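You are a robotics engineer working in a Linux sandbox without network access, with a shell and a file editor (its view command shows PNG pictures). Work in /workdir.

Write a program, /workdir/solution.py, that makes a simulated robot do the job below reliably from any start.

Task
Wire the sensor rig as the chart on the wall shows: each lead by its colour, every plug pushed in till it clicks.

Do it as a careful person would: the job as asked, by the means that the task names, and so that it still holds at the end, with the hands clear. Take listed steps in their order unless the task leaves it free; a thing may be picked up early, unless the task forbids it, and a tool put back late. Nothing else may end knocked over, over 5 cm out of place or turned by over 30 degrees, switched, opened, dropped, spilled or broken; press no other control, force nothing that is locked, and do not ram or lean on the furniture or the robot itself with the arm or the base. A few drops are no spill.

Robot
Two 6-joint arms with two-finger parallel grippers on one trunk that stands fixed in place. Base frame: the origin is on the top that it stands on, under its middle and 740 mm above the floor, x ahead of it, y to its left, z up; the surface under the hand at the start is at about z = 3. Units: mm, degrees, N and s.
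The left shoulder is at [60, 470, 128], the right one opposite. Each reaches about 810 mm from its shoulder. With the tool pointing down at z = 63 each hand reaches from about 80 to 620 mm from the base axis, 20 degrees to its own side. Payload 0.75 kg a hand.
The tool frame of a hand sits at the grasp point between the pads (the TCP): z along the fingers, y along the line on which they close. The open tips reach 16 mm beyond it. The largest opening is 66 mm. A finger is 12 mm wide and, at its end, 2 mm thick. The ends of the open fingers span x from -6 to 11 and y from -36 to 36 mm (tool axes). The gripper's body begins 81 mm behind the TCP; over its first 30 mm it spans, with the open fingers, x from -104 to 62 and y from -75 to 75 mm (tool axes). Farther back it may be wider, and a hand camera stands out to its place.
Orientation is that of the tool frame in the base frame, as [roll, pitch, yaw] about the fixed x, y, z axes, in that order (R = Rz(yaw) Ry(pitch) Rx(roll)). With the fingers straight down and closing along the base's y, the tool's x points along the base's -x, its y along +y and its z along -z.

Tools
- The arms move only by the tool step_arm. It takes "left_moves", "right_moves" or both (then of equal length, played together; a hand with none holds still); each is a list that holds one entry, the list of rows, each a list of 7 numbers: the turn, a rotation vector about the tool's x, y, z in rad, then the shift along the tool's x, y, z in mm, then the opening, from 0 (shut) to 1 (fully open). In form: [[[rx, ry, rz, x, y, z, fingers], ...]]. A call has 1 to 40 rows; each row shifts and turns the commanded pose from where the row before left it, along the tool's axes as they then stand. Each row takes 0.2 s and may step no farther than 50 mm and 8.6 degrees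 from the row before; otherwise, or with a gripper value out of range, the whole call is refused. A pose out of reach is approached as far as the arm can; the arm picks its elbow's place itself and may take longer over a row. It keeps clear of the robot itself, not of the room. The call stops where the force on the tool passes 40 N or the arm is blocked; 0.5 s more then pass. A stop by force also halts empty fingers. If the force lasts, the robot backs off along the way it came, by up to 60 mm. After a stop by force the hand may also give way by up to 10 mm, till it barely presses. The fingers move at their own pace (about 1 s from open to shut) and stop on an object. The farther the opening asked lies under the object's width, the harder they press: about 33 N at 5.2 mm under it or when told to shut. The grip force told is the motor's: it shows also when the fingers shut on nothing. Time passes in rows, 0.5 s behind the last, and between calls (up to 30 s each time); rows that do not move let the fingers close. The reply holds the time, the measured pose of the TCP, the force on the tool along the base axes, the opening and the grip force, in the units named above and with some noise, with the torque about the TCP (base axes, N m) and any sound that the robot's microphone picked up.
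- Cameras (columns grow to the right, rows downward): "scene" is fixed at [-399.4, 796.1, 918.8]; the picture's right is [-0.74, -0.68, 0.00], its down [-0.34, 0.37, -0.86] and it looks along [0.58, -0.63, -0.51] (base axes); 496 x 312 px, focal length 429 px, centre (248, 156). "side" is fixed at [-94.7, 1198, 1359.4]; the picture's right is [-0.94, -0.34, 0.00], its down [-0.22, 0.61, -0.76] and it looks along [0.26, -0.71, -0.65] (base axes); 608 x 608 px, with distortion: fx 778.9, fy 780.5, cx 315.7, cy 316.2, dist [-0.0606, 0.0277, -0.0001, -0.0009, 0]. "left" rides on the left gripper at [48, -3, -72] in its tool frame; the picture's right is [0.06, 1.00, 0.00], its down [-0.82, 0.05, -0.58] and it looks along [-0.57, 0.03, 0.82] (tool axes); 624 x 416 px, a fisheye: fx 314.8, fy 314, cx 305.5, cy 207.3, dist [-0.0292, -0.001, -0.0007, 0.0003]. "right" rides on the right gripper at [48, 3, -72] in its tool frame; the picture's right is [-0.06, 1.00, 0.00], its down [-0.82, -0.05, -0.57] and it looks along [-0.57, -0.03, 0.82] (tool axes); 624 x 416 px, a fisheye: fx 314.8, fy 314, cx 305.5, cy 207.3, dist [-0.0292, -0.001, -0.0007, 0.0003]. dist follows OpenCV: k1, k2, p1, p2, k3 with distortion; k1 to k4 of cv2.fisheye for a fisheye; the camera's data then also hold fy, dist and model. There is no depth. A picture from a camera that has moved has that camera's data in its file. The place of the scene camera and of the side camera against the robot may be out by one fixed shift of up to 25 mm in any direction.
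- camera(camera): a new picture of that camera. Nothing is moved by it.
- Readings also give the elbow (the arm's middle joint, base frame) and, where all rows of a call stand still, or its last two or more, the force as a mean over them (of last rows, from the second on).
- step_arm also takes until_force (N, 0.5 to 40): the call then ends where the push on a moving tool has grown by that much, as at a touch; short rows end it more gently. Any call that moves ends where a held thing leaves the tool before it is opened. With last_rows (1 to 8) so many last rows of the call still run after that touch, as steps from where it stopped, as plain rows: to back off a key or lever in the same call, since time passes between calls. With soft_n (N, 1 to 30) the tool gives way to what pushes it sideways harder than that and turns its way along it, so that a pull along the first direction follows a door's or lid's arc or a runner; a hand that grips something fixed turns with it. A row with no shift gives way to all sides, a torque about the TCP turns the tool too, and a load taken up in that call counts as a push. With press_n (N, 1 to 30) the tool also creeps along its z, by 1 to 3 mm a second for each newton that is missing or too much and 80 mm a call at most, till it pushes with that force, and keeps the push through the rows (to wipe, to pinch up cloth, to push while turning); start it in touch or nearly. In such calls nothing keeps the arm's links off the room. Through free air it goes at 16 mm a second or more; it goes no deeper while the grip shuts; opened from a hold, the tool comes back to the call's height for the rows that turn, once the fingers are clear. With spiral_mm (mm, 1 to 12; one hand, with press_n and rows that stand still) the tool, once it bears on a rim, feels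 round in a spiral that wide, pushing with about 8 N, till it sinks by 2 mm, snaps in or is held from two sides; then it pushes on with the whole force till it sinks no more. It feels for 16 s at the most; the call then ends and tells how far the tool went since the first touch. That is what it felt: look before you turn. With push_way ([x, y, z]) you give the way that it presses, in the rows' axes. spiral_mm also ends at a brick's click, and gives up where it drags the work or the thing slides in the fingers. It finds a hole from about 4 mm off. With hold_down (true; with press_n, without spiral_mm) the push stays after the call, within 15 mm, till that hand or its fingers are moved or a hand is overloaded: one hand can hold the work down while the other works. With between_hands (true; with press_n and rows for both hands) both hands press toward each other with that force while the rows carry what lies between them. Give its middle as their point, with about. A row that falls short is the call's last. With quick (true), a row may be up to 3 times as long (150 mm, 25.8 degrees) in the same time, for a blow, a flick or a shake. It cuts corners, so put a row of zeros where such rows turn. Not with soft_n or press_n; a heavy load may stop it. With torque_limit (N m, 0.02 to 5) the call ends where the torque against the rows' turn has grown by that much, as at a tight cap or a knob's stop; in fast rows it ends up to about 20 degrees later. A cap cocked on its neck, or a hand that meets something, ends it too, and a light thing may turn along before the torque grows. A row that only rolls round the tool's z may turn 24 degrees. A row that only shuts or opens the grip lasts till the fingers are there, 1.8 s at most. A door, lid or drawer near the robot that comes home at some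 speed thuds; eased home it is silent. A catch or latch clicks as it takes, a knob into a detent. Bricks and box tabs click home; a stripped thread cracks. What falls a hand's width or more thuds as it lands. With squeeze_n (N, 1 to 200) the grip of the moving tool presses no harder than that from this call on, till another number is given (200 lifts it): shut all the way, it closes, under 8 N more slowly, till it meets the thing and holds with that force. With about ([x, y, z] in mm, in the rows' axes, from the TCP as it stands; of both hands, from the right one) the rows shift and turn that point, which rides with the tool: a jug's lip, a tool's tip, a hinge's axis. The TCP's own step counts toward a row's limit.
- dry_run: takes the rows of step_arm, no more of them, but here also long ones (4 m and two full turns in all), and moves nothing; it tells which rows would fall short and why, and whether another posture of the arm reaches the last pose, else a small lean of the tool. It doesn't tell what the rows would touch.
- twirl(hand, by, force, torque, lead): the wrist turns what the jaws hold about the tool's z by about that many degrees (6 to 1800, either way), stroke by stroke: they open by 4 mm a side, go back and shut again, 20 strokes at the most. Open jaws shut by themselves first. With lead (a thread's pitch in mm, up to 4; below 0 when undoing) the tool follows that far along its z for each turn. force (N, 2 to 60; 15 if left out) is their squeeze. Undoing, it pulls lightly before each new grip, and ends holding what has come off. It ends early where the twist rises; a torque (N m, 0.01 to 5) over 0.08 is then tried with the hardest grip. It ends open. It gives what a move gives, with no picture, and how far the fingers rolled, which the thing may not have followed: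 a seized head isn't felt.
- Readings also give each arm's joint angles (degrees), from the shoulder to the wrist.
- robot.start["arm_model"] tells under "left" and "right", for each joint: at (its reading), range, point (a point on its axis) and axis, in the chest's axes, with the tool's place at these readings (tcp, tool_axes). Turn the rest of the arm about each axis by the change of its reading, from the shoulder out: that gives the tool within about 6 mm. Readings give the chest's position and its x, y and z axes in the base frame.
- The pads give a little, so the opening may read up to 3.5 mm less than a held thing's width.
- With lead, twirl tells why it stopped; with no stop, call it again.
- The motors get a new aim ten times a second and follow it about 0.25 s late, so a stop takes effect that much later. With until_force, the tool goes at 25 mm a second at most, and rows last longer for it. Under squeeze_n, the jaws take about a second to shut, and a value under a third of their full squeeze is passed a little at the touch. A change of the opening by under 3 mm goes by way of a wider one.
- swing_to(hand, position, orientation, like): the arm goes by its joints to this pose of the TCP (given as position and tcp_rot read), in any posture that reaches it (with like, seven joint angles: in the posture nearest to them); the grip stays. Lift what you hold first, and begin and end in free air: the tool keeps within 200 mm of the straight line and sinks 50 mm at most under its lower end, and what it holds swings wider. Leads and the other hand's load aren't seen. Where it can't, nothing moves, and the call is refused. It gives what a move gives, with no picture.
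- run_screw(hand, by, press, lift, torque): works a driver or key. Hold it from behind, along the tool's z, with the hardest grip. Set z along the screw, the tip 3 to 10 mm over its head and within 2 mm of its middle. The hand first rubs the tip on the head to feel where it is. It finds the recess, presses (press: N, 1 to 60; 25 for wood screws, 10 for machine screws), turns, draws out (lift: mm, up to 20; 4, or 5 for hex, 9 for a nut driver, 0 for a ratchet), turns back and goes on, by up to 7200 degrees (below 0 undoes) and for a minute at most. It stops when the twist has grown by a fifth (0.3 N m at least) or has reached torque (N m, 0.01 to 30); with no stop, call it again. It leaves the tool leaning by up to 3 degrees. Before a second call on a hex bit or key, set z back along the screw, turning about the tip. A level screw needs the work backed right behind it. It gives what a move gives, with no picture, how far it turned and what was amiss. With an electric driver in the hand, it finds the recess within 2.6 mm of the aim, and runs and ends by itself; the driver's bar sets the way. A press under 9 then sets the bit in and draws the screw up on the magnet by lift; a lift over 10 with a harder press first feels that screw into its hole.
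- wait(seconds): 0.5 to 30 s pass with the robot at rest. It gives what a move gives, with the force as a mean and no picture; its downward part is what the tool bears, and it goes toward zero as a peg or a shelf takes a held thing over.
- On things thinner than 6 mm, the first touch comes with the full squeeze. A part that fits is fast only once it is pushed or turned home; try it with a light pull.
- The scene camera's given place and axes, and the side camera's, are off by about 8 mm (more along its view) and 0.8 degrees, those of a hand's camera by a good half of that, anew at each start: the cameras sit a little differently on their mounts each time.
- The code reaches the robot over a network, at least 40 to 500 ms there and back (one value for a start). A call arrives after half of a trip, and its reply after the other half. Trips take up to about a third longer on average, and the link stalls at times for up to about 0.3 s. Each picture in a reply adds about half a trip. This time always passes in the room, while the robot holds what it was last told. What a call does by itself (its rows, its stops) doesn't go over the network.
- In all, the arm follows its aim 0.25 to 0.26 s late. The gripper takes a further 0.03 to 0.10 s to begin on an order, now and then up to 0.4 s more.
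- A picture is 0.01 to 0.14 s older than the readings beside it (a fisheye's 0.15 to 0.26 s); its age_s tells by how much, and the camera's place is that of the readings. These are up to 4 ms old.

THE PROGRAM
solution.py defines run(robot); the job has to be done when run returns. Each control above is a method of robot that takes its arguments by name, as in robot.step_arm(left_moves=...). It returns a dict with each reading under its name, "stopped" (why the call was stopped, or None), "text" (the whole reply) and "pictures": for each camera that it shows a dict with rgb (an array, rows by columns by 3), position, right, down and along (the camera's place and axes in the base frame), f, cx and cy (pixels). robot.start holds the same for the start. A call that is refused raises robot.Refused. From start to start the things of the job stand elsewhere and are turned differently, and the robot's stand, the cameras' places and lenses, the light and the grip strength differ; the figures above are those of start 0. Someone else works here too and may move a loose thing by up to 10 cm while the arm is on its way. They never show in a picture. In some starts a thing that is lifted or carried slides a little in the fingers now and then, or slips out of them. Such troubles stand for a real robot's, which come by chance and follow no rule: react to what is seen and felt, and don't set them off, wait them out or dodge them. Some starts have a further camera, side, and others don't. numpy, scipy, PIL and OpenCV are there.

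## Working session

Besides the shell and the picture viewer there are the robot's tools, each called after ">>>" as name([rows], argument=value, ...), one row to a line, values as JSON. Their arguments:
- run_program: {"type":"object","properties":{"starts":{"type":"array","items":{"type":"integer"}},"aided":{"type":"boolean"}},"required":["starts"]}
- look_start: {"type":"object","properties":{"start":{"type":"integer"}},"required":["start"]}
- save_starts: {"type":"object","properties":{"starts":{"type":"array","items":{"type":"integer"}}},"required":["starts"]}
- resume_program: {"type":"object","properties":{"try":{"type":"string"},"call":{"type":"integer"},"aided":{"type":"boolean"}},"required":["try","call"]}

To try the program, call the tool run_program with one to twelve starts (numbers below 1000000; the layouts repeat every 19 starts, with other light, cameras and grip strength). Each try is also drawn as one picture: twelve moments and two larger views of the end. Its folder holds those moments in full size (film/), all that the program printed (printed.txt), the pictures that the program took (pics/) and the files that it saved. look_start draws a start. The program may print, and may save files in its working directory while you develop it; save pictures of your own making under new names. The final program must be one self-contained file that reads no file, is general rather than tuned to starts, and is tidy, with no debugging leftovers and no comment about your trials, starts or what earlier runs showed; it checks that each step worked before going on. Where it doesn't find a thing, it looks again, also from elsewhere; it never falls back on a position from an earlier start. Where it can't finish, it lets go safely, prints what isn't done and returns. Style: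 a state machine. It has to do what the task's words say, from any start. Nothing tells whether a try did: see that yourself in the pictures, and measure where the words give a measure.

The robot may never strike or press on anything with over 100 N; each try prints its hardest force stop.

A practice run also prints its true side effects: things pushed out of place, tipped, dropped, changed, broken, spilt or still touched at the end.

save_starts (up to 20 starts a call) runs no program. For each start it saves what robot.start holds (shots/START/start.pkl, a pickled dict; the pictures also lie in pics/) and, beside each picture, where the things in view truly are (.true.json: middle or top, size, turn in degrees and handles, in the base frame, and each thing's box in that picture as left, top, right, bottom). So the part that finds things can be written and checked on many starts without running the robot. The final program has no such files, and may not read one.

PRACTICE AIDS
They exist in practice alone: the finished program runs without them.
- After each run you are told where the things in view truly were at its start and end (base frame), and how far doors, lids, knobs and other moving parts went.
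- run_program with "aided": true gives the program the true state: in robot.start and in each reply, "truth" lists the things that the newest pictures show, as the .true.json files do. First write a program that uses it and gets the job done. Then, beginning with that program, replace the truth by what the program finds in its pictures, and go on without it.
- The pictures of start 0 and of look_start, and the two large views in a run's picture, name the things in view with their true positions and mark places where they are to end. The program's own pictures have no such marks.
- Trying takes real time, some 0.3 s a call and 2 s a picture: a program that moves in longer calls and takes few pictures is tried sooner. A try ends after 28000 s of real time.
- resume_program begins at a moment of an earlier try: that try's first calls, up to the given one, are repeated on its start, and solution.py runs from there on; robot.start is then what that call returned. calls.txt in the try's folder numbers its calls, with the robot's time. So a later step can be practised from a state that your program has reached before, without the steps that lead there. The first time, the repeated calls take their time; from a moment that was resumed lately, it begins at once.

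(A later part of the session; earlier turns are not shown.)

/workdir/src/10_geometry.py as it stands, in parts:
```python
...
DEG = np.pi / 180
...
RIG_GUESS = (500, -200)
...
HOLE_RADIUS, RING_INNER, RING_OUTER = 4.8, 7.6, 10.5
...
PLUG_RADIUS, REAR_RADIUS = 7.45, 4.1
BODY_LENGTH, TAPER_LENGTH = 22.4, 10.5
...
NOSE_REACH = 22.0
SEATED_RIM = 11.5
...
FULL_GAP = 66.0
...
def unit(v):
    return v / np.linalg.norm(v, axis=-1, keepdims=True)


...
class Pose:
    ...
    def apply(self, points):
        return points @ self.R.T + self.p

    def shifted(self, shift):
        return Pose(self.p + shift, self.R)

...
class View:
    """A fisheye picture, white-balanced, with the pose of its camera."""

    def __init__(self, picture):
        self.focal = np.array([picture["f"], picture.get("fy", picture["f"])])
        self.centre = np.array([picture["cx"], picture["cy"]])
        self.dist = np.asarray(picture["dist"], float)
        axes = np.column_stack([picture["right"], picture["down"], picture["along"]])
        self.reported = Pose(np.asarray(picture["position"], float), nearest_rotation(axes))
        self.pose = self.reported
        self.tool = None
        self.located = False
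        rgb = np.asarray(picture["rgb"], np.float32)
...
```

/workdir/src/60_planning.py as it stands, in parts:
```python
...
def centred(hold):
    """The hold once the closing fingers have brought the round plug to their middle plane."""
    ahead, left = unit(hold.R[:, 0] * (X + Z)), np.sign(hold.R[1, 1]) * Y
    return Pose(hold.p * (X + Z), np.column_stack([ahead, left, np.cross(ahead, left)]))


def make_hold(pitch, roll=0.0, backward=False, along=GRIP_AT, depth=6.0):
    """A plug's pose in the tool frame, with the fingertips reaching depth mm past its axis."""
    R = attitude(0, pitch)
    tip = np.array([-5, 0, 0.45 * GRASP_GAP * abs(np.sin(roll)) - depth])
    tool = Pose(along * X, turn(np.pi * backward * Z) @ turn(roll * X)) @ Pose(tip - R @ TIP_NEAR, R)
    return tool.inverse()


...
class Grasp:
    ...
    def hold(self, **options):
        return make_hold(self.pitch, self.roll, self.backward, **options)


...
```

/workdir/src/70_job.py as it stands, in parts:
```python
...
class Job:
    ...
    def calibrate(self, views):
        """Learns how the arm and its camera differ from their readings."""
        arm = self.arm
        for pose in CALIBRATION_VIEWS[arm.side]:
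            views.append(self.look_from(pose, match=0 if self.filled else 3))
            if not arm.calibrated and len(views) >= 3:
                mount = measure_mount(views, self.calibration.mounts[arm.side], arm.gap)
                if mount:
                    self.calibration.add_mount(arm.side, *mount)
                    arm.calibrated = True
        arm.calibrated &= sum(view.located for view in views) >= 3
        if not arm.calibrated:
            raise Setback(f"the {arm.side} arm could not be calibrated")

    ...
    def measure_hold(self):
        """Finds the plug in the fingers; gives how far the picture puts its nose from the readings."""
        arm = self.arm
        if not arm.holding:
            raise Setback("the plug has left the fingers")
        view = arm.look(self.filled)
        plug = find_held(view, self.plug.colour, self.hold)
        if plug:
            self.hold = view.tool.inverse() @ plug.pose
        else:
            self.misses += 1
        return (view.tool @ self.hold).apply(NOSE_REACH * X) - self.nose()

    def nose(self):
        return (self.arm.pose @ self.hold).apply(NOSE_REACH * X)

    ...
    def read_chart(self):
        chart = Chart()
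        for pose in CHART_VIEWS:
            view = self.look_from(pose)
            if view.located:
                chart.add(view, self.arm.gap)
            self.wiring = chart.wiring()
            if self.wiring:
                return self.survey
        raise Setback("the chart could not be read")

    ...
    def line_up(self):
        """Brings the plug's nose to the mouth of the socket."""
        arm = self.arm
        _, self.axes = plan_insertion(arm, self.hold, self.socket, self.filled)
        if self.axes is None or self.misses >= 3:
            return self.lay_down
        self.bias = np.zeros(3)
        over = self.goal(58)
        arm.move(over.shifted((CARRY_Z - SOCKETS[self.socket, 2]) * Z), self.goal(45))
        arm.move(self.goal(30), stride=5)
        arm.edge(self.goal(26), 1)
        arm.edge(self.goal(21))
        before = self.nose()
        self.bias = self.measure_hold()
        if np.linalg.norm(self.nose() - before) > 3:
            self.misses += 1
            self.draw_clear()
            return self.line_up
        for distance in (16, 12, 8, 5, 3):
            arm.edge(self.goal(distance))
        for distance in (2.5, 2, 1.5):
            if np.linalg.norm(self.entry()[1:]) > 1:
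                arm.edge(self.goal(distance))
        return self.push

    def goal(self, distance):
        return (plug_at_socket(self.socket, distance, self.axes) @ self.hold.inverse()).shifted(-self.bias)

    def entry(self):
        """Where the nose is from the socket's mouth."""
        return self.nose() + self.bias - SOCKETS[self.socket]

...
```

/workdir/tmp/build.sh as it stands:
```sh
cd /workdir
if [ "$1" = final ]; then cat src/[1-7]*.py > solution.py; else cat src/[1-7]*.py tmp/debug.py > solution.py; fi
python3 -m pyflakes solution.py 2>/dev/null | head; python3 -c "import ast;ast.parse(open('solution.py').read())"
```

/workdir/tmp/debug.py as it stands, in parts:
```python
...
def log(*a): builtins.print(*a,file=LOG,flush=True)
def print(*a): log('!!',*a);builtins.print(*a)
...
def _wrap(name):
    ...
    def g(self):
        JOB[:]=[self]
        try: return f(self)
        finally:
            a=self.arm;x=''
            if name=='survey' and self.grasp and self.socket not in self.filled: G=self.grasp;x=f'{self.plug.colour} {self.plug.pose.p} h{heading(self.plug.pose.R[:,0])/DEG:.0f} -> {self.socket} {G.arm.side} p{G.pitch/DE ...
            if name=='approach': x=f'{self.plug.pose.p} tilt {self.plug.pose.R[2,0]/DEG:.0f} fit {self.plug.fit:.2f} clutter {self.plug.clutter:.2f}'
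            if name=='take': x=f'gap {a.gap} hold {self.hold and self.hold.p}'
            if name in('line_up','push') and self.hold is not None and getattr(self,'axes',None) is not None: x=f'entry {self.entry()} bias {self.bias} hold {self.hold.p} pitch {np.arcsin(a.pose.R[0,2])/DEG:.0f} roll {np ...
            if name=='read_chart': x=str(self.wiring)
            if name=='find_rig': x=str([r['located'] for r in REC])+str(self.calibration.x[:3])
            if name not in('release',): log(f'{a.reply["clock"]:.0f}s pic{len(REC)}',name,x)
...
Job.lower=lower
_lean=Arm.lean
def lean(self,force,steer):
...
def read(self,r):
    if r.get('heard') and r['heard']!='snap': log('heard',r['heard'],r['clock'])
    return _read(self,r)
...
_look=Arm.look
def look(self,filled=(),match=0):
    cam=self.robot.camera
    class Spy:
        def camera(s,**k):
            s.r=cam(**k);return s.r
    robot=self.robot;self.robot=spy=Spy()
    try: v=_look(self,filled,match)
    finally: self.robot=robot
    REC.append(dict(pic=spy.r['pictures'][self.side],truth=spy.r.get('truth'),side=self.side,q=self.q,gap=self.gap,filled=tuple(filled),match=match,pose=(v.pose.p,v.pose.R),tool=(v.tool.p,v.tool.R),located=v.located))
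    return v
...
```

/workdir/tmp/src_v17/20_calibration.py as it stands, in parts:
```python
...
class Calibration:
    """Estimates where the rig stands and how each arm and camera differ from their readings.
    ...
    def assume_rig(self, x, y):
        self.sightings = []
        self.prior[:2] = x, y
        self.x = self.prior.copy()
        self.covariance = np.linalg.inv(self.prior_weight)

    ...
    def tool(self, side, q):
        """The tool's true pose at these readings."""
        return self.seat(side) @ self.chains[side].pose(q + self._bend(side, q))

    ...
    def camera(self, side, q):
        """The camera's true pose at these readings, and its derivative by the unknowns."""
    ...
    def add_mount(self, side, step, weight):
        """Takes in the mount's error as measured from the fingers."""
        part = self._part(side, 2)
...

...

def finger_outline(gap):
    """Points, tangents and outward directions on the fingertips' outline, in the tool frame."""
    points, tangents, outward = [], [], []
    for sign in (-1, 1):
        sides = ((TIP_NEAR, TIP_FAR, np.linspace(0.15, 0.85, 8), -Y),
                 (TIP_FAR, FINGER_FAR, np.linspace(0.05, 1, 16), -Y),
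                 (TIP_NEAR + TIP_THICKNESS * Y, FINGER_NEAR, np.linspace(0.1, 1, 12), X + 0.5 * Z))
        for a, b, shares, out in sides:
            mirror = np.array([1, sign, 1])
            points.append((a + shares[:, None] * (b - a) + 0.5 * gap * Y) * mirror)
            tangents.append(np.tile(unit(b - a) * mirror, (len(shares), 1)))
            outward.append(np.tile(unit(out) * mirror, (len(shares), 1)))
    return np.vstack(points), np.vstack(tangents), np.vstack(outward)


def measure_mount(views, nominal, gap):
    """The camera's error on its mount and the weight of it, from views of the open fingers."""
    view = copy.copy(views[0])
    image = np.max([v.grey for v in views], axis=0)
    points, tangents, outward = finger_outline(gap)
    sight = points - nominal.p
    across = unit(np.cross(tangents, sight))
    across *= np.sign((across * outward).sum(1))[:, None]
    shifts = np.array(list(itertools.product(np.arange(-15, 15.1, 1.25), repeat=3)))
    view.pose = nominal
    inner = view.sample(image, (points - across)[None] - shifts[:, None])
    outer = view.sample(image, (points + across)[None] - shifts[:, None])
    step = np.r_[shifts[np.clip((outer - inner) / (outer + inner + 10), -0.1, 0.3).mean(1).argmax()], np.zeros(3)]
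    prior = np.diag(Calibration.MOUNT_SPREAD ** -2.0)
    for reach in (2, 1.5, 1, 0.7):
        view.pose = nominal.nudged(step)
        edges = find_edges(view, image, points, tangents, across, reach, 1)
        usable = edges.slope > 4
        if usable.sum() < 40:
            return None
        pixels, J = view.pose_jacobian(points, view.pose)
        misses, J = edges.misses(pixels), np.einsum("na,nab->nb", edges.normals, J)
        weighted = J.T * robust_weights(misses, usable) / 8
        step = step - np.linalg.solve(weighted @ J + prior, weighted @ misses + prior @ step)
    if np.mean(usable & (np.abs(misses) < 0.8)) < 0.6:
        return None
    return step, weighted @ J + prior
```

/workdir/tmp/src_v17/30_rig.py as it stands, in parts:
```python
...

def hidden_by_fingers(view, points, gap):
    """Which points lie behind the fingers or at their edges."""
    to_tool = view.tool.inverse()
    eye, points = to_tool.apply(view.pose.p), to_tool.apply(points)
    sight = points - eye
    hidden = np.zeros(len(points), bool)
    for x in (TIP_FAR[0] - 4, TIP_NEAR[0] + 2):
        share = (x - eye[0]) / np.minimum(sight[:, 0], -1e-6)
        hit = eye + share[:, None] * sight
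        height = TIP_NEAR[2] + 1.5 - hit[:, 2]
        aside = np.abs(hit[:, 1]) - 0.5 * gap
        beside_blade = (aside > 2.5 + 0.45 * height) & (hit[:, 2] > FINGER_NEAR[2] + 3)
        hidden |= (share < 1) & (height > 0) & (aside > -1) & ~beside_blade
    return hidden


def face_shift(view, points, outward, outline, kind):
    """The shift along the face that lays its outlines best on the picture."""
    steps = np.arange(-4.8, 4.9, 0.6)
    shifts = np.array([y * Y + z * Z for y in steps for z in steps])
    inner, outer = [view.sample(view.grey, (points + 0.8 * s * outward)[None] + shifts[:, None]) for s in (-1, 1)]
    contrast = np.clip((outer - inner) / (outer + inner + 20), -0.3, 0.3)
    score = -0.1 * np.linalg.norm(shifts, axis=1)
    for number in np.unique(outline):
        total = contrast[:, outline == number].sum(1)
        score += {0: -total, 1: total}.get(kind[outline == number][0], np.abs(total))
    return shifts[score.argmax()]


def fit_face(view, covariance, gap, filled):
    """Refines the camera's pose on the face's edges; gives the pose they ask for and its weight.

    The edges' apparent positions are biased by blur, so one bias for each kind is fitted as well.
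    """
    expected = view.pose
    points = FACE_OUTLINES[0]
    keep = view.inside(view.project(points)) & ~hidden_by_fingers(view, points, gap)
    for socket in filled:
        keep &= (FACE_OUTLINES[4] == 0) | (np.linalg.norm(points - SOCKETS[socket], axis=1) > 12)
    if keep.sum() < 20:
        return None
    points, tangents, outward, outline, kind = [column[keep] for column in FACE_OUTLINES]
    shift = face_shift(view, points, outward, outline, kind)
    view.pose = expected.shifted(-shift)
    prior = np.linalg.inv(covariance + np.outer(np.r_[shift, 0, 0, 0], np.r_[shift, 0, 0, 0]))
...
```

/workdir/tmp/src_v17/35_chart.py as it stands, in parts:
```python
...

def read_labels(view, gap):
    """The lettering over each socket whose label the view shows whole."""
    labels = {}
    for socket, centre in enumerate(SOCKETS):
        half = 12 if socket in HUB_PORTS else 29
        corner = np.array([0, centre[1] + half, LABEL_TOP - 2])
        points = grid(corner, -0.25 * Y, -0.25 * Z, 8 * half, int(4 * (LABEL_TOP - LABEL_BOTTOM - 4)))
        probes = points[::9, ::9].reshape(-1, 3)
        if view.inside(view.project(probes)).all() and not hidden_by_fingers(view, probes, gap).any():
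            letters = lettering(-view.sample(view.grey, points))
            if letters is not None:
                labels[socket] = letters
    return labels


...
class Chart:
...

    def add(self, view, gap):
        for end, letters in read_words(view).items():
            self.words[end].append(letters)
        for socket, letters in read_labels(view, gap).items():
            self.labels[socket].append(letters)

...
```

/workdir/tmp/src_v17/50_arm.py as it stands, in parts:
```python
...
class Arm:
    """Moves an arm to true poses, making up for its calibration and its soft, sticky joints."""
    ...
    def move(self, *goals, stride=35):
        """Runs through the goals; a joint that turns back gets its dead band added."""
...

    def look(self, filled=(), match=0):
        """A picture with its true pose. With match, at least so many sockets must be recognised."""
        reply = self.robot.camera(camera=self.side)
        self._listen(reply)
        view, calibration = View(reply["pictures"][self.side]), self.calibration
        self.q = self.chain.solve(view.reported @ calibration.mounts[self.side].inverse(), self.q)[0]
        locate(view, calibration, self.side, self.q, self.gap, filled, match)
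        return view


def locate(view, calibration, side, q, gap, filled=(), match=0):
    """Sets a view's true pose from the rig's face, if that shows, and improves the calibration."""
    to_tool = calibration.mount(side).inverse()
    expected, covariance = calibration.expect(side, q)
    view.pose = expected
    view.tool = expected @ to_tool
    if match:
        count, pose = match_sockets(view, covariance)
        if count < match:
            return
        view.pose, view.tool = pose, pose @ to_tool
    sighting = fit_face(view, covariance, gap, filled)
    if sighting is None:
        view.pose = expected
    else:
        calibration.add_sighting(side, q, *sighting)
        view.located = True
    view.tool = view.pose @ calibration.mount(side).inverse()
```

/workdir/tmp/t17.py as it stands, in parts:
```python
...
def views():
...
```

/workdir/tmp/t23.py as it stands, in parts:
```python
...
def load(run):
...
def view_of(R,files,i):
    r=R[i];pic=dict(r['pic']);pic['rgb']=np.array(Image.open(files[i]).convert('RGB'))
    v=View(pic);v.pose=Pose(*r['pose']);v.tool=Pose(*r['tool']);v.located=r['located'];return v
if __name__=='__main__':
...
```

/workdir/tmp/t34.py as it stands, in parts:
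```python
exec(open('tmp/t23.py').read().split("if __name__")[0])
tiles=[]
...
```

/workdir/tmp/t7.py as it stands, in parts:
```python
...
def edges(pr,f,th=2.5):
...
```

```bash
cd /workdir && python3 - <<'E'
def sub(p,*pairs):
    s=open(p).read()
    for a,b in pairs:
        assert a in s,(p,a)
        s=s.replace(a,b)
    open(p,'w').write(s)
sub('src/10_geometry.py',
 ('''    """A fisheye picture, white-balanced, with the pose of its camera."""

    def __init__(self, picture):
''','''    """A fisheye picture, white-balanced, with its camera's pose, the fingers' gap and the hold on a plug."""

    def __init__(self, picture, gap=FULL_GAP, hold=None):
        self.gap, self.hold = gap, hold
'''))
sub('src/20_calibration.py',('def measure_mount(views, nominal, gap):','def measure_mount(views, nominal):'),('finger_outline(gap)\n    sight','finger_outline(view.gap)\n    sight'))
sub('src/30_rig.py',
 ('''def hidden_by_fingers(view, points, gap):
    """Which points lie behind the fingers or at their edges."""''','''def hidden_by_hand(view, points):
    """Which points lie behind the fingers or the plug that they hold, or at their edges."""'''),
 ('0.5 * gap\n','0.5 * view.gap\n'),
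 ('''~beside_blade
''','''~beside_blade
    if view.hold is not None:
        for along in np.arange(-BODY_LENGTH, NOSE_REACH, 4):
            radius = PLUG_RADIUS if along < SEATED_RIM else HOLE_RADIUS
            hidden |= np.linalg.norm(np.cross(view.hold.apply(along * X) - eye, unit(sight)), axis=1) < radius + 0.5
'''),
 ('score += {0: -total, 1: total}.get(kind[outline == number][0], np.abs(total))','score += {0: -total, 1: 2 * total}.get(kind[outline == number][0], 0.7 * np.abs(total))'),
 ('def fit_face(view, covariance, gap, filled):','def fit_face(view, covariance, filled):'),
 ('~hidden_by_fingers(view, points, gap)','~hidden_by_hand(view, points)'))
sub('src/35_chart.py',('def read_labels(view, gap):','def read_labels(view):'),('hidden_by_fingers(view, probes, gap)','hidden_by_hand(view, probes)'),
 ('def add(self, view, gap):','def add(self, view):'),('read_labels(view, gap)','read_labels(view)'))
sub('src/50_arm.py',('def look(self, filled=(), match=0):','def look(self, filled, match=0, hold=None):'),
 ('View(reply["pictures"][self.side]), self.calibration','View(reply["pictures"][self.side], self.gap, hold), self.calibration'),
 ('self.q, self.gap, filled, match)','self.q, filled, match)'),
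 ('def locate(view, calibration, side, q, gap, filled=(), match=0):','def locate(view, calibration, side, q, filled, match):'),
 ('fit_face(view, covariance, gap, filled)','fit_face(view, covariance, filled)'))
sub('src/70_job.py',('self.calibration.mounts[arm.side], arm.gap)','self.calibration.mounts[arm.side])'),('chart.add(view, self.arm.gap)','chart.add(view)'),
 ('''        view = arm.look(self.filled)
        plug = find_held''','''        view = arm.look(self.filled, hold=self.hold)
        plug = find_held'''))
sub('tmp/debug.py',('def look(self,filled=(),match=0):','def look(self,filled=(),match=0,hold=None):'),('_look(self,filled,match)','_look(self,filled,match,hold)'),('located=v.located)','located=v.located,hold=hold and (hold.p,hold.R))'))
sub('tmp/t23.py',('v=View(pic);',"v=View(pic,r['gap'],r.get('hold') and Pose(*r['hold']));"))
E
cat > tmp/t35.py <<'E'
exec(open('tmp/t23.py').read().split("if __name__")[0])
import re
for run in sys.argv[1:]:
    R,files=load('runs/'+run);st=pickle.load(open(f'shots/{run.split("start")[1]}/start.pkl','rb'))
    cal=Calibration(st);cal.assume_rig(*RIG_GUESS);views=[];done=False;out=[]
    L={int(m[1]):m[2] for m in re.finditer(r'pic(\d+) line_up.*?bias (\[.*?\])',open(f'runs/{run}/log.txt').read())}
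    for i,r in enumerate(R[:max(L)]):
        v=view_of(R,files,i);v.located=False;old=v.tool
        if v.hold is None and r['gap']<16: v.hold=centred(make_hold(32*DEG))
        locate(v,cal,r['side'],r['q'],r['filled'],r['match']);views.append(v)
        if not done and len(views)>=3:
            m=measure_mount(views,cal.mounts['right'])
            if m: cal.add_mount('right',*m);done=True
        if i+1 in L:
            n=v.hold.apply(NOSE_REACH*X) if v.hold else np.zeros(3)
            b=v.tool.apply(n)-cal.tool(r['side'],r['q']).apply(n);d=v.tool.apply(n)-old.apply(n)
            out.append(f'{i+1}{"" if v.located else "U"}:b({b[1]:.1f},{b[2]:.1f})d({d[1]:.1f},{d[2]:.1f})')
    print(run,*out)
E
(python3 tmp/t35.py 017_start25 017_start30 014_start9 017_start23 > tmp/o1 &  python3 tmp/t35.py 017_start26 017_start27 017_start29 016_start1 016_start2 > tmp/o2; wait); cat tmp/o1 tmp/o2
```

```text
017_start25 11:b(0.2,-0.0)d(0.0,0.0) 16:b(-0.0,0.1)d(-0.0,-0.0) 21:b(-0.1,0.1)d(3.6,0.1) 23:b(0.0,0.3)d(0.0,0.0) 28:b(-0.0,0.0)d(0.0,0.0) 37:b(0.2,0.4)d(-0.0,0.0) 45:b(0.0,-0.3)d(0.0,0.0) 50:b(0.3,0.1)d(0.0,0.0)
017_start30 14:b(0.1,0.1)d(0.0,-0.0) 20:b(-0.1,-0.1)d(0.0,0.0) 26:b(-0.1,-0.2)d(0.0,0.0) 28:b(-0.1,-0.1)d(0.0,-0.0) 34:b(0.2,0.2)d(0.0,0.0) 40:b(0.2,0.3)d(2.7,-0.1) 42:b(0.2,0.2)d(-0.0,0.0) 44:b(0.0,0.1)d(0.0,-0.0) 50:b(-0.3,-0.1)d(-0.0,-0.0) 56:b(-0.6,-0.2)d(-0.0,-0.0)
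014_start9 12:b(0.1,-0.1)d(-0.0,-0.0) 16:b(-0.1,-0.2)d(-0.0,0.0) 20:b(0.8,0.6)d(0.0,-0.0) 24:b(0.3,0.4)d(0.0,-0.1) 29:b(-0.1,-0.2)d(4.5,0.1) 31:b(-0.4,-0.3)d(0.0,0.1) 36:b(-0.1,-0.2)d(0.0,0.1) 41:b(-0.0,-0.2)d(0.0,0.1) 46:b(0.1,0.0)d(0.0,0.0)
017_start23 11:b(0.1,-0.1)d(-0.0,-0.0) 16:b(0.0,-0.4)d(-0.0,0.0) 21:b(0.2,-0.3)d(0.0,-0.0) 26:b(-0.0,-0.1)d(-0.0,-0.0) 31:b(0.1,-0.0)d(-0.0,0.0) 36:b(0.3,-0.1)d(-0.0,0.0) 41:b(0.3,0.2)d(0.0,0.0) 46:b(0.2,0.6)d(0.0,0.1)
017_start26 12:b(-0.1,-0.1)d(-0.0,-0.0) 18:b(-0.0,-0.1)d(-0.0,-0.0) 23:b(-0.3,-0.0)d(0.0,-0.0) 29:b(0.1,-0.1)d(-0.0,-0.0) 35:b(-0.6,-0.2)d(-0.0,-0.0) 40:b(-0.4,-0.1)d(-0.0,0.0) 46:b(-0.1,-0.1)d(-0.0,-0.0) 52:b(0.1,-0.1)d(-0.0,-0.0)
017_start27 13:b(0.5,-0.1)d(-0.0,-0.0) 19:b(0.2,-0.3)d(-0.0,-0.0) 24:b(0.1,-0.1)d(-0.0,-0.0) 29:b(0.1,-0.2)d(-0.0,-0.0) 34:b(0.4,-0.3)d(-0.0,-0.0) 39:b(0.4,-0.2)d(-0.0,-0.0) 44:b(-0.0,-0.5)d(-0.0,-0.0) 49:b(0.3,0.1)d(-0.0,-0.0)
017_start29 12:b(0.0,-0.1)d(-0.0,-0.0) 17:b(-0.2,-0.2)d(-0.0,-0.0) 22:b(-0.2,0.0)d(-0.0,-0.0) 27:b(0.0,0.3)d(-0.0,0.0) 32:b(-0.2,-0.2)d(-0.0,-0.0) 37:b(0.2,-0.1)d(-0.0,0.0) 42:b(0.2,-0.0)d(-0.0,-0.0) 47:b(0.0,0.0)d(0.0,-0.0)
016_start1 11:b(0.1,-0.1)d(-0.0,-0.0) 16:b(0.1,-0.1)d(0.0,-0.0) 21:b(0.3,-0.2)d(-0.0,0.0) 26:b(-0.1,-0.3)d(-0.0,0.0) 31:b(0.0,-0.1)d(-0.0,-0.0) 37:b(0.2,-0.2)d(-0.0,0.0) 42:b(-0.1,0.1)d(0.0,-0.0) 47:b(-0.5,0.4)d(-0.0,-0.0)
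016_start2 12:b(0.1,0.1)d(0.0,0.0) 17:b(0.1,-0.0)d(0.0,0.0) 22:b(0.1,0.1)d(-0.0,0.0) 27:b(-0.1,-0.2)d(0.0,0.0) 32:b(0.0,-0.1)d(0.0,0.0) 37:b(0.1,0.0)d(0.0,-0.0) 43:b(0.2,-0.1)d(-0.0,-0.0) 48:b(0.3,-0.0)d(0.0,0.0) 49:b(0.1,0.2)d(0.0,-0.0)
```

```bash
cd /workdir && cat > tmp/sub.py <<'E'
def sub(p,*pairs):
    s=open(p).read()
    for a,b in pairs:
        assert a in s,(p,a)
        s=s.replace(a,b)
    open(p,'w').write(s)
E
python3 - <<'E'
exec(open('tmp/sub.py').read())
sub('src/70_job.py',('''        arm.move(self.goal(30), stride=5)
        arm.edge(self.goal(26), 1)
        arm.edge(self.goal(21))
''','''        arm.move(self.goal(33).shifted(-2 * Z), stride=5)
        arm.edge(self.goal(29).shifted(-2 * Z), 1)
        arm.edge(self.goal(24).shifted(-2 * Z))
'''),
('if np.linalg.norm(self.nose() - before) > 3:','if np.linalg.norm(self.nose() - before) > 3 or np.linalg.norm(self.bias) > 1.5:'),
('for distance in (16, 12, 8, 5, 3):','for distance in (19, 15, 11, 8, 5, 3):'),
('self.misses >= 3:','self.misses >= 4:'))
sub('tmp/debug.py',('_lean=Arm.lean','''_edge=Arm.edge;TR=[]
def edge(self,goal,gain=.5):
    _edge(self,goal,gain);j=JOB[0]
    if j.hold is not None and j.axes is not None and abs(j.entry()[0])<32 and abs(j.entry()[2])<9: TR.append(j.entry())
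Arm.edge=edge
_lean=Arm.lean'''),
("            if name=='read_chart'","            if name=='push': log('#trace',' '.join('%.0f,%.1f,%.1f'%tuple(e) for e in TR));TR.clear()\n            if name=='read_chart'"))
E
cat tmp/s.py; bash tmp/build.sh
```

```text
# condensed log view: s.py run...
import sys,glob,re
for r in sys.argv[1:]:
  for d in sorted(glob.glob(f'runs/{r}_*')):
    out=[];L=open(d+'/log.txt').read().splitlines();line=''
    for l in L:
        w=l.split()
        if l.startswith('!!') or l.startswith('heard') or l.startswith('#'): line+=' <'+l.lstrip('! ')[:70]+'>';continue
        if l.startswith('  in socket'): line+=f' {w[2]}:{w[3].strip("(,")}';continue
        if len(w)<3: continue
        n=w[2]
        if n=='survey':
            out.append(line);m=re.search(r'survey (\w+) \[(.*?)\] (h\S+) -> (\d) (\w+) (.*)',l)
            line=f'{w[1]} '+(f'{m[1][0]}({",".join(str(round(float(x))) for x in m[2].split()[:2])}) {m[3]}>{m[4]} {m[5][0]} {m[6].replace("p32 r0 b0 ","")}' if m else 'survey')
        elif n=='approach': line+=' f'+w[-3]
        elif n=='take': line+=f' g{w[4]}'
        elif n in('line_up','push'):
            m=re.search(r'entry \[(.*?)\].* F (\d+)',l);line+=(f' P[{" ".join(m[1].split())}]F{m[2]}' if n=='push' else (lambda e:f' L{e}' if max(abs(e[1]),abs(e[2]))>1.2 else '')([float(x) for x in m[1].split()])) if m else ' '+n
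        elif n in('find_rig','read_chart'): line+=f' {n} {w[1]}'
        else: line+=' '+n
    out.append(line);print('==',d);print('\n'.join(out))
```

>>> run_program(starts=[25,30,32,34,35,36,37])

```text
start 25: the program ran to its end; ended at 694 s after 527 calls; force stops 0; side effects: none; picture: runs/019_start25/film.png
truly, at the start (base frame, mm): yellow lead middle [168.0, -228.0, 6.0]; yellow plug middle [288.0, -186.0, 11.0], turned -90.0 degrees; yellow plug middle [288.0, -269.0, 11.0], turned -90.0 degrees; blue lead middle [288.0, -15.0, 6.0]; blue plug middle [412.0, -37.0, 11.0], turned -120.0 degrees; blue plug middle [371.0, -110.0, 11.0], turned -120.0 degrees; orange lead middle [285.0, -323.0, 7.0]; orange plug middle [401.0, -272.0, 11.0], turned -85.0 degrees; orange plug middle [408.0, -356.0, 11.0], turned -85.0 degrees; green lead middle [240.0, -265.0, 7.0]; green plug middle [361.0, -226.0, 11.0], turned -92.0 degrees; green plug middle [358.0, -311.0, 11.0], turned -92.0 degrees; small oiler middle [210.0, 180.0, 59.0], turned -90.0 degrees; marking blue tin middle [210.0, 255.0, 16.0], turned -90.0 degrees; red caddy middle [400.0, 290.0, 15.0], turned -90.0 degrees; orange oilstone middle [200.0, 338.0, 13.0], turned 0.0 degrees
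truly, at the end (base frame, mm): yellow lead middle [356.0, -63.0, 33.0]; yellow plug middle [461.0, 40.0, 53.0], turned -89.0 degrees; yellow plug middle [461.0, -177.0, 52.0], turned -89.0 degrees; blue lead middle [347.0, -75.0, 28.0]; blue plug middle [461.0, -50.0, 53.0], turned -90.0 degrees; blue plug middle [461.0, -132.0, 53.0], turned -91.0 degrees; orange lead middle [345.0, -309.0, 32.0]; orange plug middle [461.0, -267.0, 54.0], turned -91.0 degrees; orange plug middle [461.0, -350.0, 54.0], turned -91.0 degrees; green lead middle [354.0, -329.0, 33.0]; green plug middle [460.0, -222.0, 54.0], turned -89.0 degrees; green plug middle [460.0, -439.0, 53.0], turned -91.0 degrees; black loupe middle [210.0, 410.0, 20.0], turned -90.0 degrees; orange oilstone middle [200.0, 338.0, 13.0], turned 0.0 degrees; red caddy middle [400.0, 290.0, 15.0], turned -90.0 degrees; marking blue tin middle [210.0, 255.0, 16.0], turned -90.0 degrees
take: the fingers closed to 3.4 mm, which is not a plug's width
take: the fingers closed to 2.8 mm, which is not a plug's width
take: the fingers closed to 2.7 mm, which is not a plug's width
take: the fingers closed to 2.5 mm, which is not a plug's width
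take: the fingers closed to 3.2 mm, which is not a plug's width
take: the fingers closed to 2.7 mm, which is not a plug's width
The rig is wired as the chart shows.

start 30: the program ran to its end; ended at 777 s after 438 calls; force stops 0; side effects: none; picture: runs/019_start30/film.png
truly, at the start (base frame, mm): yellow lead middle [171.0, -213.0, 6.0]; yellow plug middle [260.0, -116.0, 11.0], turned -63.0 degrees; yellow plug middle [281.0, -184.0, 11.0], turned -45.0 degrees; blue lead middle [275.0, -62.0, 6.0]; blue plug middle [382.0, -1.0, 11.0], turned -75.0 degrees; blue plug middle [404.0, -82.0, 11.0], turned -75.0 degrees; orange lead middle [285.0, -364.0, 8.0]; orange plug middle [409.0, -368.0, 11.0], turned -108.0 degrees; orange plug middle [383.0, -448.0, 11.0], turned -112.0 degrees; green lead middle [257.0, -280.0, 9.0]; green plug middle [378.0, -225.0, 11.0], turned -83.0 degrees; green plug middle [374.0, -307.0, 11.0], turned -81.0 degrees; red caddy middle [400.0, 290.0, 15.0], turned -90.0 degrees; black loupe middle [210.0, 410.0, 20.0], turned -90.0 degrees; orange oilstone middle [200.0, 338.0, 13.0], turned 0.0 degrees; marking blue tin middle [210.0, 255.0, 16.0], turned -90.0 degrees
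truly, at the end (base frame, mm): yellow lead middle [360.0, -67.0, 27.0]; yellow plug middle [461.0, 40.0, 53.0], turned -89.0 degrees; yellow plug middle [461.0, -178.0, 52.0], turned -87.0 degrees; blue lead middle [357.0, -54.0, 33.0]; blue plug middle [461.0, -50.0, 52.0], turned -90.0 degrees; blue plug middle [461.0, -132.0, 53.0], turned -91.0 degrees; orange lead middle [345.0, -308.0, 30.0]; orange plug middle [461.0, -267.0, 52.0], turned -89.0 degrees; orange plug middle [461.0, -350.0, 53.0], turned -89.0 degrees; green lead middle [407.0, -280.0, 54.0]; green plug middle [461.0, -223.0, 52.0], turned -89.0 degrees; green plug middle [460.0, -438.0, 53.0], turned -95.0 degrees; red caddy middle [400.0, 290.0, 15.0], turned -90.0 degrees; black loupe middle [210.0, 410.0, 20.0], turned -90.0 degrees; orange oilstone middle [200.0, 338.0, 13.0], turned 0.0 degrees; marking blue tin middle [210.0, 255.0, 16.0], turned -90.0 degrees
take: the fingers closed to 2.8 mm, which is not a plug's width
The rig is wired as the chart shows.

start 32: the program ran to its end; ended at 519 s after 407 calls; force stops 0; side effects: none; picture: runs/019_start32/film.png
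truly, at the start (base frame, mm): yellow lead middle [186.0, -108.0, 7.0]; yellow plug middle [305.0, -67.0, 11.0], turned -90.0 degrees; yellow plug middle [305.0, -150.0, 11.0], turned -90.0 degrees; blue lead middle [274.0, -57.0, 6.0]; blue plug middle [363.0, 33.0, 11.0], turned -64.0 degrees; blue plug middle [399.0, -43.0, 11.0], turned -64.0 degrees; orange lead middle [268.0, -394.0, 6.0]; orange plug middle [389.0, -355.0, 11.0], turned -91.0 degrees; orange plug middle [387.0, -439.0, 11.0], turned -91.0 degrees; green lead middle [204.0, -212.0, 6.0]; green plug middle [330.0, -215.0, 11.0], turned -111.0 degrees; green plug middle [300.0, -293.0, 11.0], turned -111.0 degrees; black loupe middle [210.0, 410.0, 20.0], turned -90.0 degrees; red caddy middle [400.0, 290.0, 15.0], turned -90.0 degrees; orange oilstone middle [200.0, 338.0, 13.0], turned 0.0 degrees; marking blue tin middle [210.0, 255.0, 16.0], turned -90.0 degrees
truly, at the end (base frame, mm): yellow lead middle [356.0, -72.0, 31.0]; yellow plug middle [461.0, 40.0, 54.0], turned -88.0 degrees; yellow plug middle [461.0, -178.0, 54.0], turned -89.0 degrees; blue lead middle [369.0, -54.0, 31.0]; blue plug middle [461.0, -132.0, 52.0], turned -90.0 degrees; blue plug middle [461.0, -50.0, 53.0], turned -89.0 degrees; orange lead middle [345.0, -305.0, 31.0]; orange plug middle [461.0, -267.0, 54.0], turned -90.0 degrees; orange plug middle [461.0, -350.0, 54.0], turned -91.0 degrees; green lead middle [355.0, -329.0, 31.0]; green plug middle [460.0, -223.0, 54.0], turned -89.0 degrees; green plug middle [461.0, -440.0, 54.0], turned -91.0 degrees; black loupe middle [210.0, 410.0, 20.0], turned -90.0 degrees; red caddy middle [400.0, 290.0, 15.0], turned -90.0 degrees; orange oilstone middle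 [200.0, 338.0, 13.0], turned 0.0 degrees; marking blue tin middle [210.0, 255.0, 16.0], turned -90.0 degrees
push: no click with the nose 1 mm in
The rig is wired as the chart shows.

start 34: the program ran to its end; ended at 564 s after 358 calls; force stops 0; side effects: none; picture: runs/019_start34/film.png
truly, at the start (base frame, mm): yellow lead middle [150.0, -122.0, 6.0]; yellow plug middle [276.0, -113.0, 11.0], turned -106.0 degrees; yellow plug middle [254.0, -194.0, 11.0], turned -105.0 degrees; blue lead middle [305.0, -100.0, 6.0]; blue plug middle [418.0, -43.0, 11.0], turned -82.0 degrees; blue plug middle [429.0, -126.0, 11.0], turned -82.0 degrees; orange lead middle [158.0, -296.0, 6.0]; orange plug middle [278.0, -256.0, 11.0], turned -90.0 degrees; orange plug middle [277.0, -340.0, 11.0], turned -91.0 degrees; green lead middle [251.0, -218.0, 6.0]; green plug middle [378.0, -221.0, 11.0], turned -111.0 degrees; green plug middle [348.0, -299.0, 11.0], turned -111.0 degrees; small oiler middle [210.0, 180.0, 59.0], turned -90.0 degrees; marking blue tin middle [210.0, 255.0, 16.0], turned -90.0 degrees; red caddy middle [400.0, 290.0, 15.0], turned -90.0 degrees; orange oilstone middle [200.0, 338.0, 13.0], turned 0.0 degrees
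truly, at the end (base frame, mm): yellow lead middle [355.0, -70.0, 33.0]; yellow plug middle [461.0, 40.0, 53.0], turned -89.0 degrees; yellow plug middle [461.0, -178.0, 53.0], turned -90.0 degrees; blue lead middle [345.0, -94.0, 28.0]; blue plug middle [461.0, -50.0, 53.0], turned -90.0 degrees; blue plug middle [461.0, -132.0, 53.0], turned -90.0 degrees; orange lead middle [345.0, -307.0, 31.0]; orange plug middle [461.0, -268.0, 53.0], turned -89.0 degrees; orange plug middle [461.0, -350.0, 54.0], turned -91.0 degrees; green lead middle [356.0, -332.0, 30.0]; green plug middle [461.0, -223.0, 53.0], turned -89.0 degrees; green plug middle [461.0, -440.0, 54.0], turned -91.0 degrees; black loupe middle [210.0, 410.0, 20.0], turned -90.0 degrees; orange oilstone middle [200.0, 338.0, 13.0], turned 0.0 degrees; red caddy middle [400.0, 290.0, 15.0], turned -90.0 degrees; marking blue tin middle [210.0, 255.0, 16.0], turned -90.0 degrees
The rig is wired as the chart shows.

start 35: the program ran to its end; ended at 944 s after 704 calls; force stops 0; side effects: none; picture: runs/019_start35/film.png
truly, at the start (base frame, mm): yellow lead middle [195.0, -129.0, 6.0]; yellow plug middle [309.0, -74.0, 11.0], turned -83.0 degrees; yellow plug middle [318.0, -157.0, 11.0], turned -83.0 degrees; blue lead middle [290.0, -112.0, 8.0]; blue plug middle [382.0, -38.0, 11.0], turned -62.0 degrees; blue plug middle [422.0, -112.0, 11.0], turned -62.0 degrees; orange lead middle [263.0, -333.0, 6.0]; orange plug middle [379.0, -282.0, 11.0], turned -86.0 degrees; orange plug middle [385.0, -366.0, 11.0], turned -86.0 degrees; green lead middle [214.0, -281.0, 8.0]; green plug middle [336.0, -247.0, 11.0], turned -94.0 degrees; green plug middle [331.0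, -330.0, 11.0], turned -94.0 degrees; black loupe middle [210.0, 410.0, 20.0], turned -90.0 degrees; red caddy middle [400.0, 290.0, 15.0], turned -90.0 degrees; orange oilstone middle [200.0, 338.0, 13.0], turned 0.0 degrees; marking blue tin middle [210.0, 255.0, 16.0], turned -90.0 degrees
truly, at the end (base frame, mm): yellow lead middle [356.0, -67.0, 29.0]; yellow plug middle [461.0, 40.0, 52.0], turned -89.0 degrees; yellow plug middle [461.0, -177.0, 53.0], turned -90.0 degrees; blue lead middle [347.0, -47.0, 18.0]; blue plug middle [449.0, 19.0, 10.0], turned -68.0 degrees; blue plug middle [461.0, -133.0, 53.0], turned -89.0 degrees; orange lead middle [345.0, -304.0, 31.0]; orange plug middle [461.0, -268.0, 53.0], turned -90.0 degrees; orange plug middle [461.0, -350.0, 54.0], turned -90.0 degrees; green lead middle [354.0, -331.0, 35.0]; green plug middle [461.0, -223.0, 53.0], turned -89.0 degrees; green plug middle [461.0, -440.0, 54.0], turned -91.0 degrees; black loupe middle [210.0, 410.0, 20.0], turned -90.0 degrees; red caddy middle [400.0, 290.0, 15.0], turned -90.0 degrees; orange oilstone middle [200.0, 338.0, 13.0], turned 0.0 degrees; marking blue tin middle [210.0, 255.0, 16.0], turned -90.0 degrees
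inspect: a plug was not found
inspect: a plug was not found
inspect: a plug was not found
inspect: a plug was not found
inspect: a plug was not found
inspect: a plug was not found
inspect: a plug was not found
inspect: a plug was not found
inspect: a plug was not found
inspect: a plug was not found
inspect: a plug was not found
inspect: a plug was not found
inspect: a plug was not found
inspect: a plug was not found
inspect: a plug was not found
inspect: a plug was not found
inspect: a plug was not found
inspect: a plug was not found
inspect: a plug was not found
inspect: a plug was not found
inspect: a plug was not found
inspect: a plug was not found
inspect: a plug was not found
inspect: a plug was not found
inspect: a plug was not found
Not plugged in: the near left device

start 36: the program ran to its end; ended at 564 s after 418 calls; force stops 0; side effects: none; picture: runs/019_start36/film.png
truly, at the start (base frame, mm): yellow lead middle [283.0, -76.0, 7.0]; yellow plug middle [412.0, -93.0, 11.0], turned -121.0 degrees; yellow plug middle [370.0, -163.0, 11.0], turned -119.0 degrees; blue lead middle [200.0, 21.0, 5.0]; blue plug middle [320.0, 61.0, 11.0], turned -91.0 degrees; blue plug middle [319.0, -23.0, 11.0], turned -91.0 degrees; orange lead middle [341.0, -363.0, 6.0]; orange plug middle [467.0, -375.0, 11.0], turned -114.0 degrees; orange plug middle [432.0, -451.0, 11.0], turned -114.0 degrees; green lead middle [326.0, -196.0, 6.0]; green plug middle [448.0, -228.0, 11.0], turned -124.0 degrees; green plug middle [401.0, -298.0, 11.0], turned -124.0 degrees; black loupe middle [260.0, 410.0, 20.0], turned -90.0 degrees; red caddy middle [450.0, 290.0, 15.0], turned -90.0 degrees; orange oilstone middle [250.0, 338.0, 13.0],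 turned 0.0 degrees; marking blue tin middle [260.0, 255.0, 16.0], turned -90.0 degrees
truly, at the end (base frame, mm): yellow lead middle [406.0, -75.0, 31.0]; yellow plug middle [511.0, 39.0, 53.0], turned -87.0 degrees; yellow plug middle [511.0, -178.0, 53.0], turned -89.0 degrees; blue lead middle [395.0, -95.0, 30.0]; blue plug middle [511.0, -51.0, 54.0], turned -87.0 degrees; blue plug middle [511.0, -132.0, 52.0], turned -90.0 degrees; orange lead middle [395.0, -313.0, 32.0]; orange plug middle [511.0, -268.0, 54.0], turned -89.0 degrees; orange plug middle [511.0, -350.0, 54.0], turned -90.0 degrees; green lead middle [404.0, -331.0, 35.0]; green plug middle [511.0, -223.0, 54.0], turned -88.0 degrees; green plug middle [511.0, -440.0, 54.0], turned -91.0 degrees; black loupe middle [260.0, 410.0, 20.0], turned -90.0 degrees; red caddy middle [450.0, 290.0, 15.0], turned -90.0 degrees; orange oilstone middle [250.0, 338.0, 13.0], turned 0.0 degrees; marking blue tin middle [260.0, 255.0, 16.0], turned -90.0 degrees
push: no click with the nose 8 mm in
The rig is wired as the chart shows.

start 37: the program ran to its end; ended at 508 s after 354 calls; force stops 0; side effects: none; picture: runs/019_start37/film.png
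truly, at the start (base frame, mm): yellow lead middle [350.0, -138.0, 6.0]; yellow plug middle [467.0, -89.0, 11.0], turned -86.0 degrees; yellow plug middle [472.0, -173.0, 11.0], turned -86.0 degrees; blue lead middle [305.0, -48.0, 6.0]; blue plug middle [401.0, 34.0, 11.0], turned -69.0 degrees; blue plug middle [431.0, -44.0, 11.0], turned -69.0 degrees; orange lead middle [192.0, -301.0, 6.0]; orange plug middle [317.0, -278.0, 11.0], turned -98.0 degrees; orange plug middle [304.0, -361.0, 11.0], turned -99.0 degrees; green lead middle [320.0, -266.0, 6.0]; green plug middle [435.0, -213.0, 11.0], turned -84.0 degrees; green plug middle [443.0, -296.0, 11.0], turned -84.0 degrees; black loupe middle [260.0, 410.0, 20.0], turned -90.0 degrees; red caddy middle [450.0, 290.0, 15.0], turned -90.0 degrees; orange oilstone middle [250.0, 338.0, 13.0], turned 0.0 degrees; marking blue tin middle [260.0, 255.0, 16.0], turned -90.0 degrees
truly, at the end (base frame, mm): yellow lead middle [405.0, -69.0, 33.0]; yellow plug middle [511.0, 39.0, 53.0], turned -89.0 degrees; yellow plug middle [510.0, -178.0, 53.0], turned -90.0 degrees; blue lead middle [396.0, -99.0, 29.0]; blue plug middle [511.0, -50.0, 53.0], turned -89.0 degrees; blue plug middle [511.0, -133.0, 54.0], turned -88.0 degrees; orange lead middle [395.0, -309.0, 32.0]; orange plug middle [511.0, -268.0, 54.0], turned -89.0 degrees; orange plug middle [510.0, -350.0, 54.0], turned -90.0 degrees; green lead middle [406.0, -330.0, 30.0]; green plug middle [511.0, -223.0, 54.0], turned -89.0 degrees; green plug middle [511.0, -440.0, 54.0], turned -91.0 degrees; black loupe middle [260.0, 410.0, 20.0], turned -90.0 degrees; red caddy middle [450.0, 290.0, 15.0], turned -90.0 degrees; orange oilstone middle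 [250.0, 338.0, 13.0], turned 0.0 degrees; marking blue tin middle [260.0, 255.0, 16.0], turned -90.0 degrees
The rig is wired as the chart shows.
```

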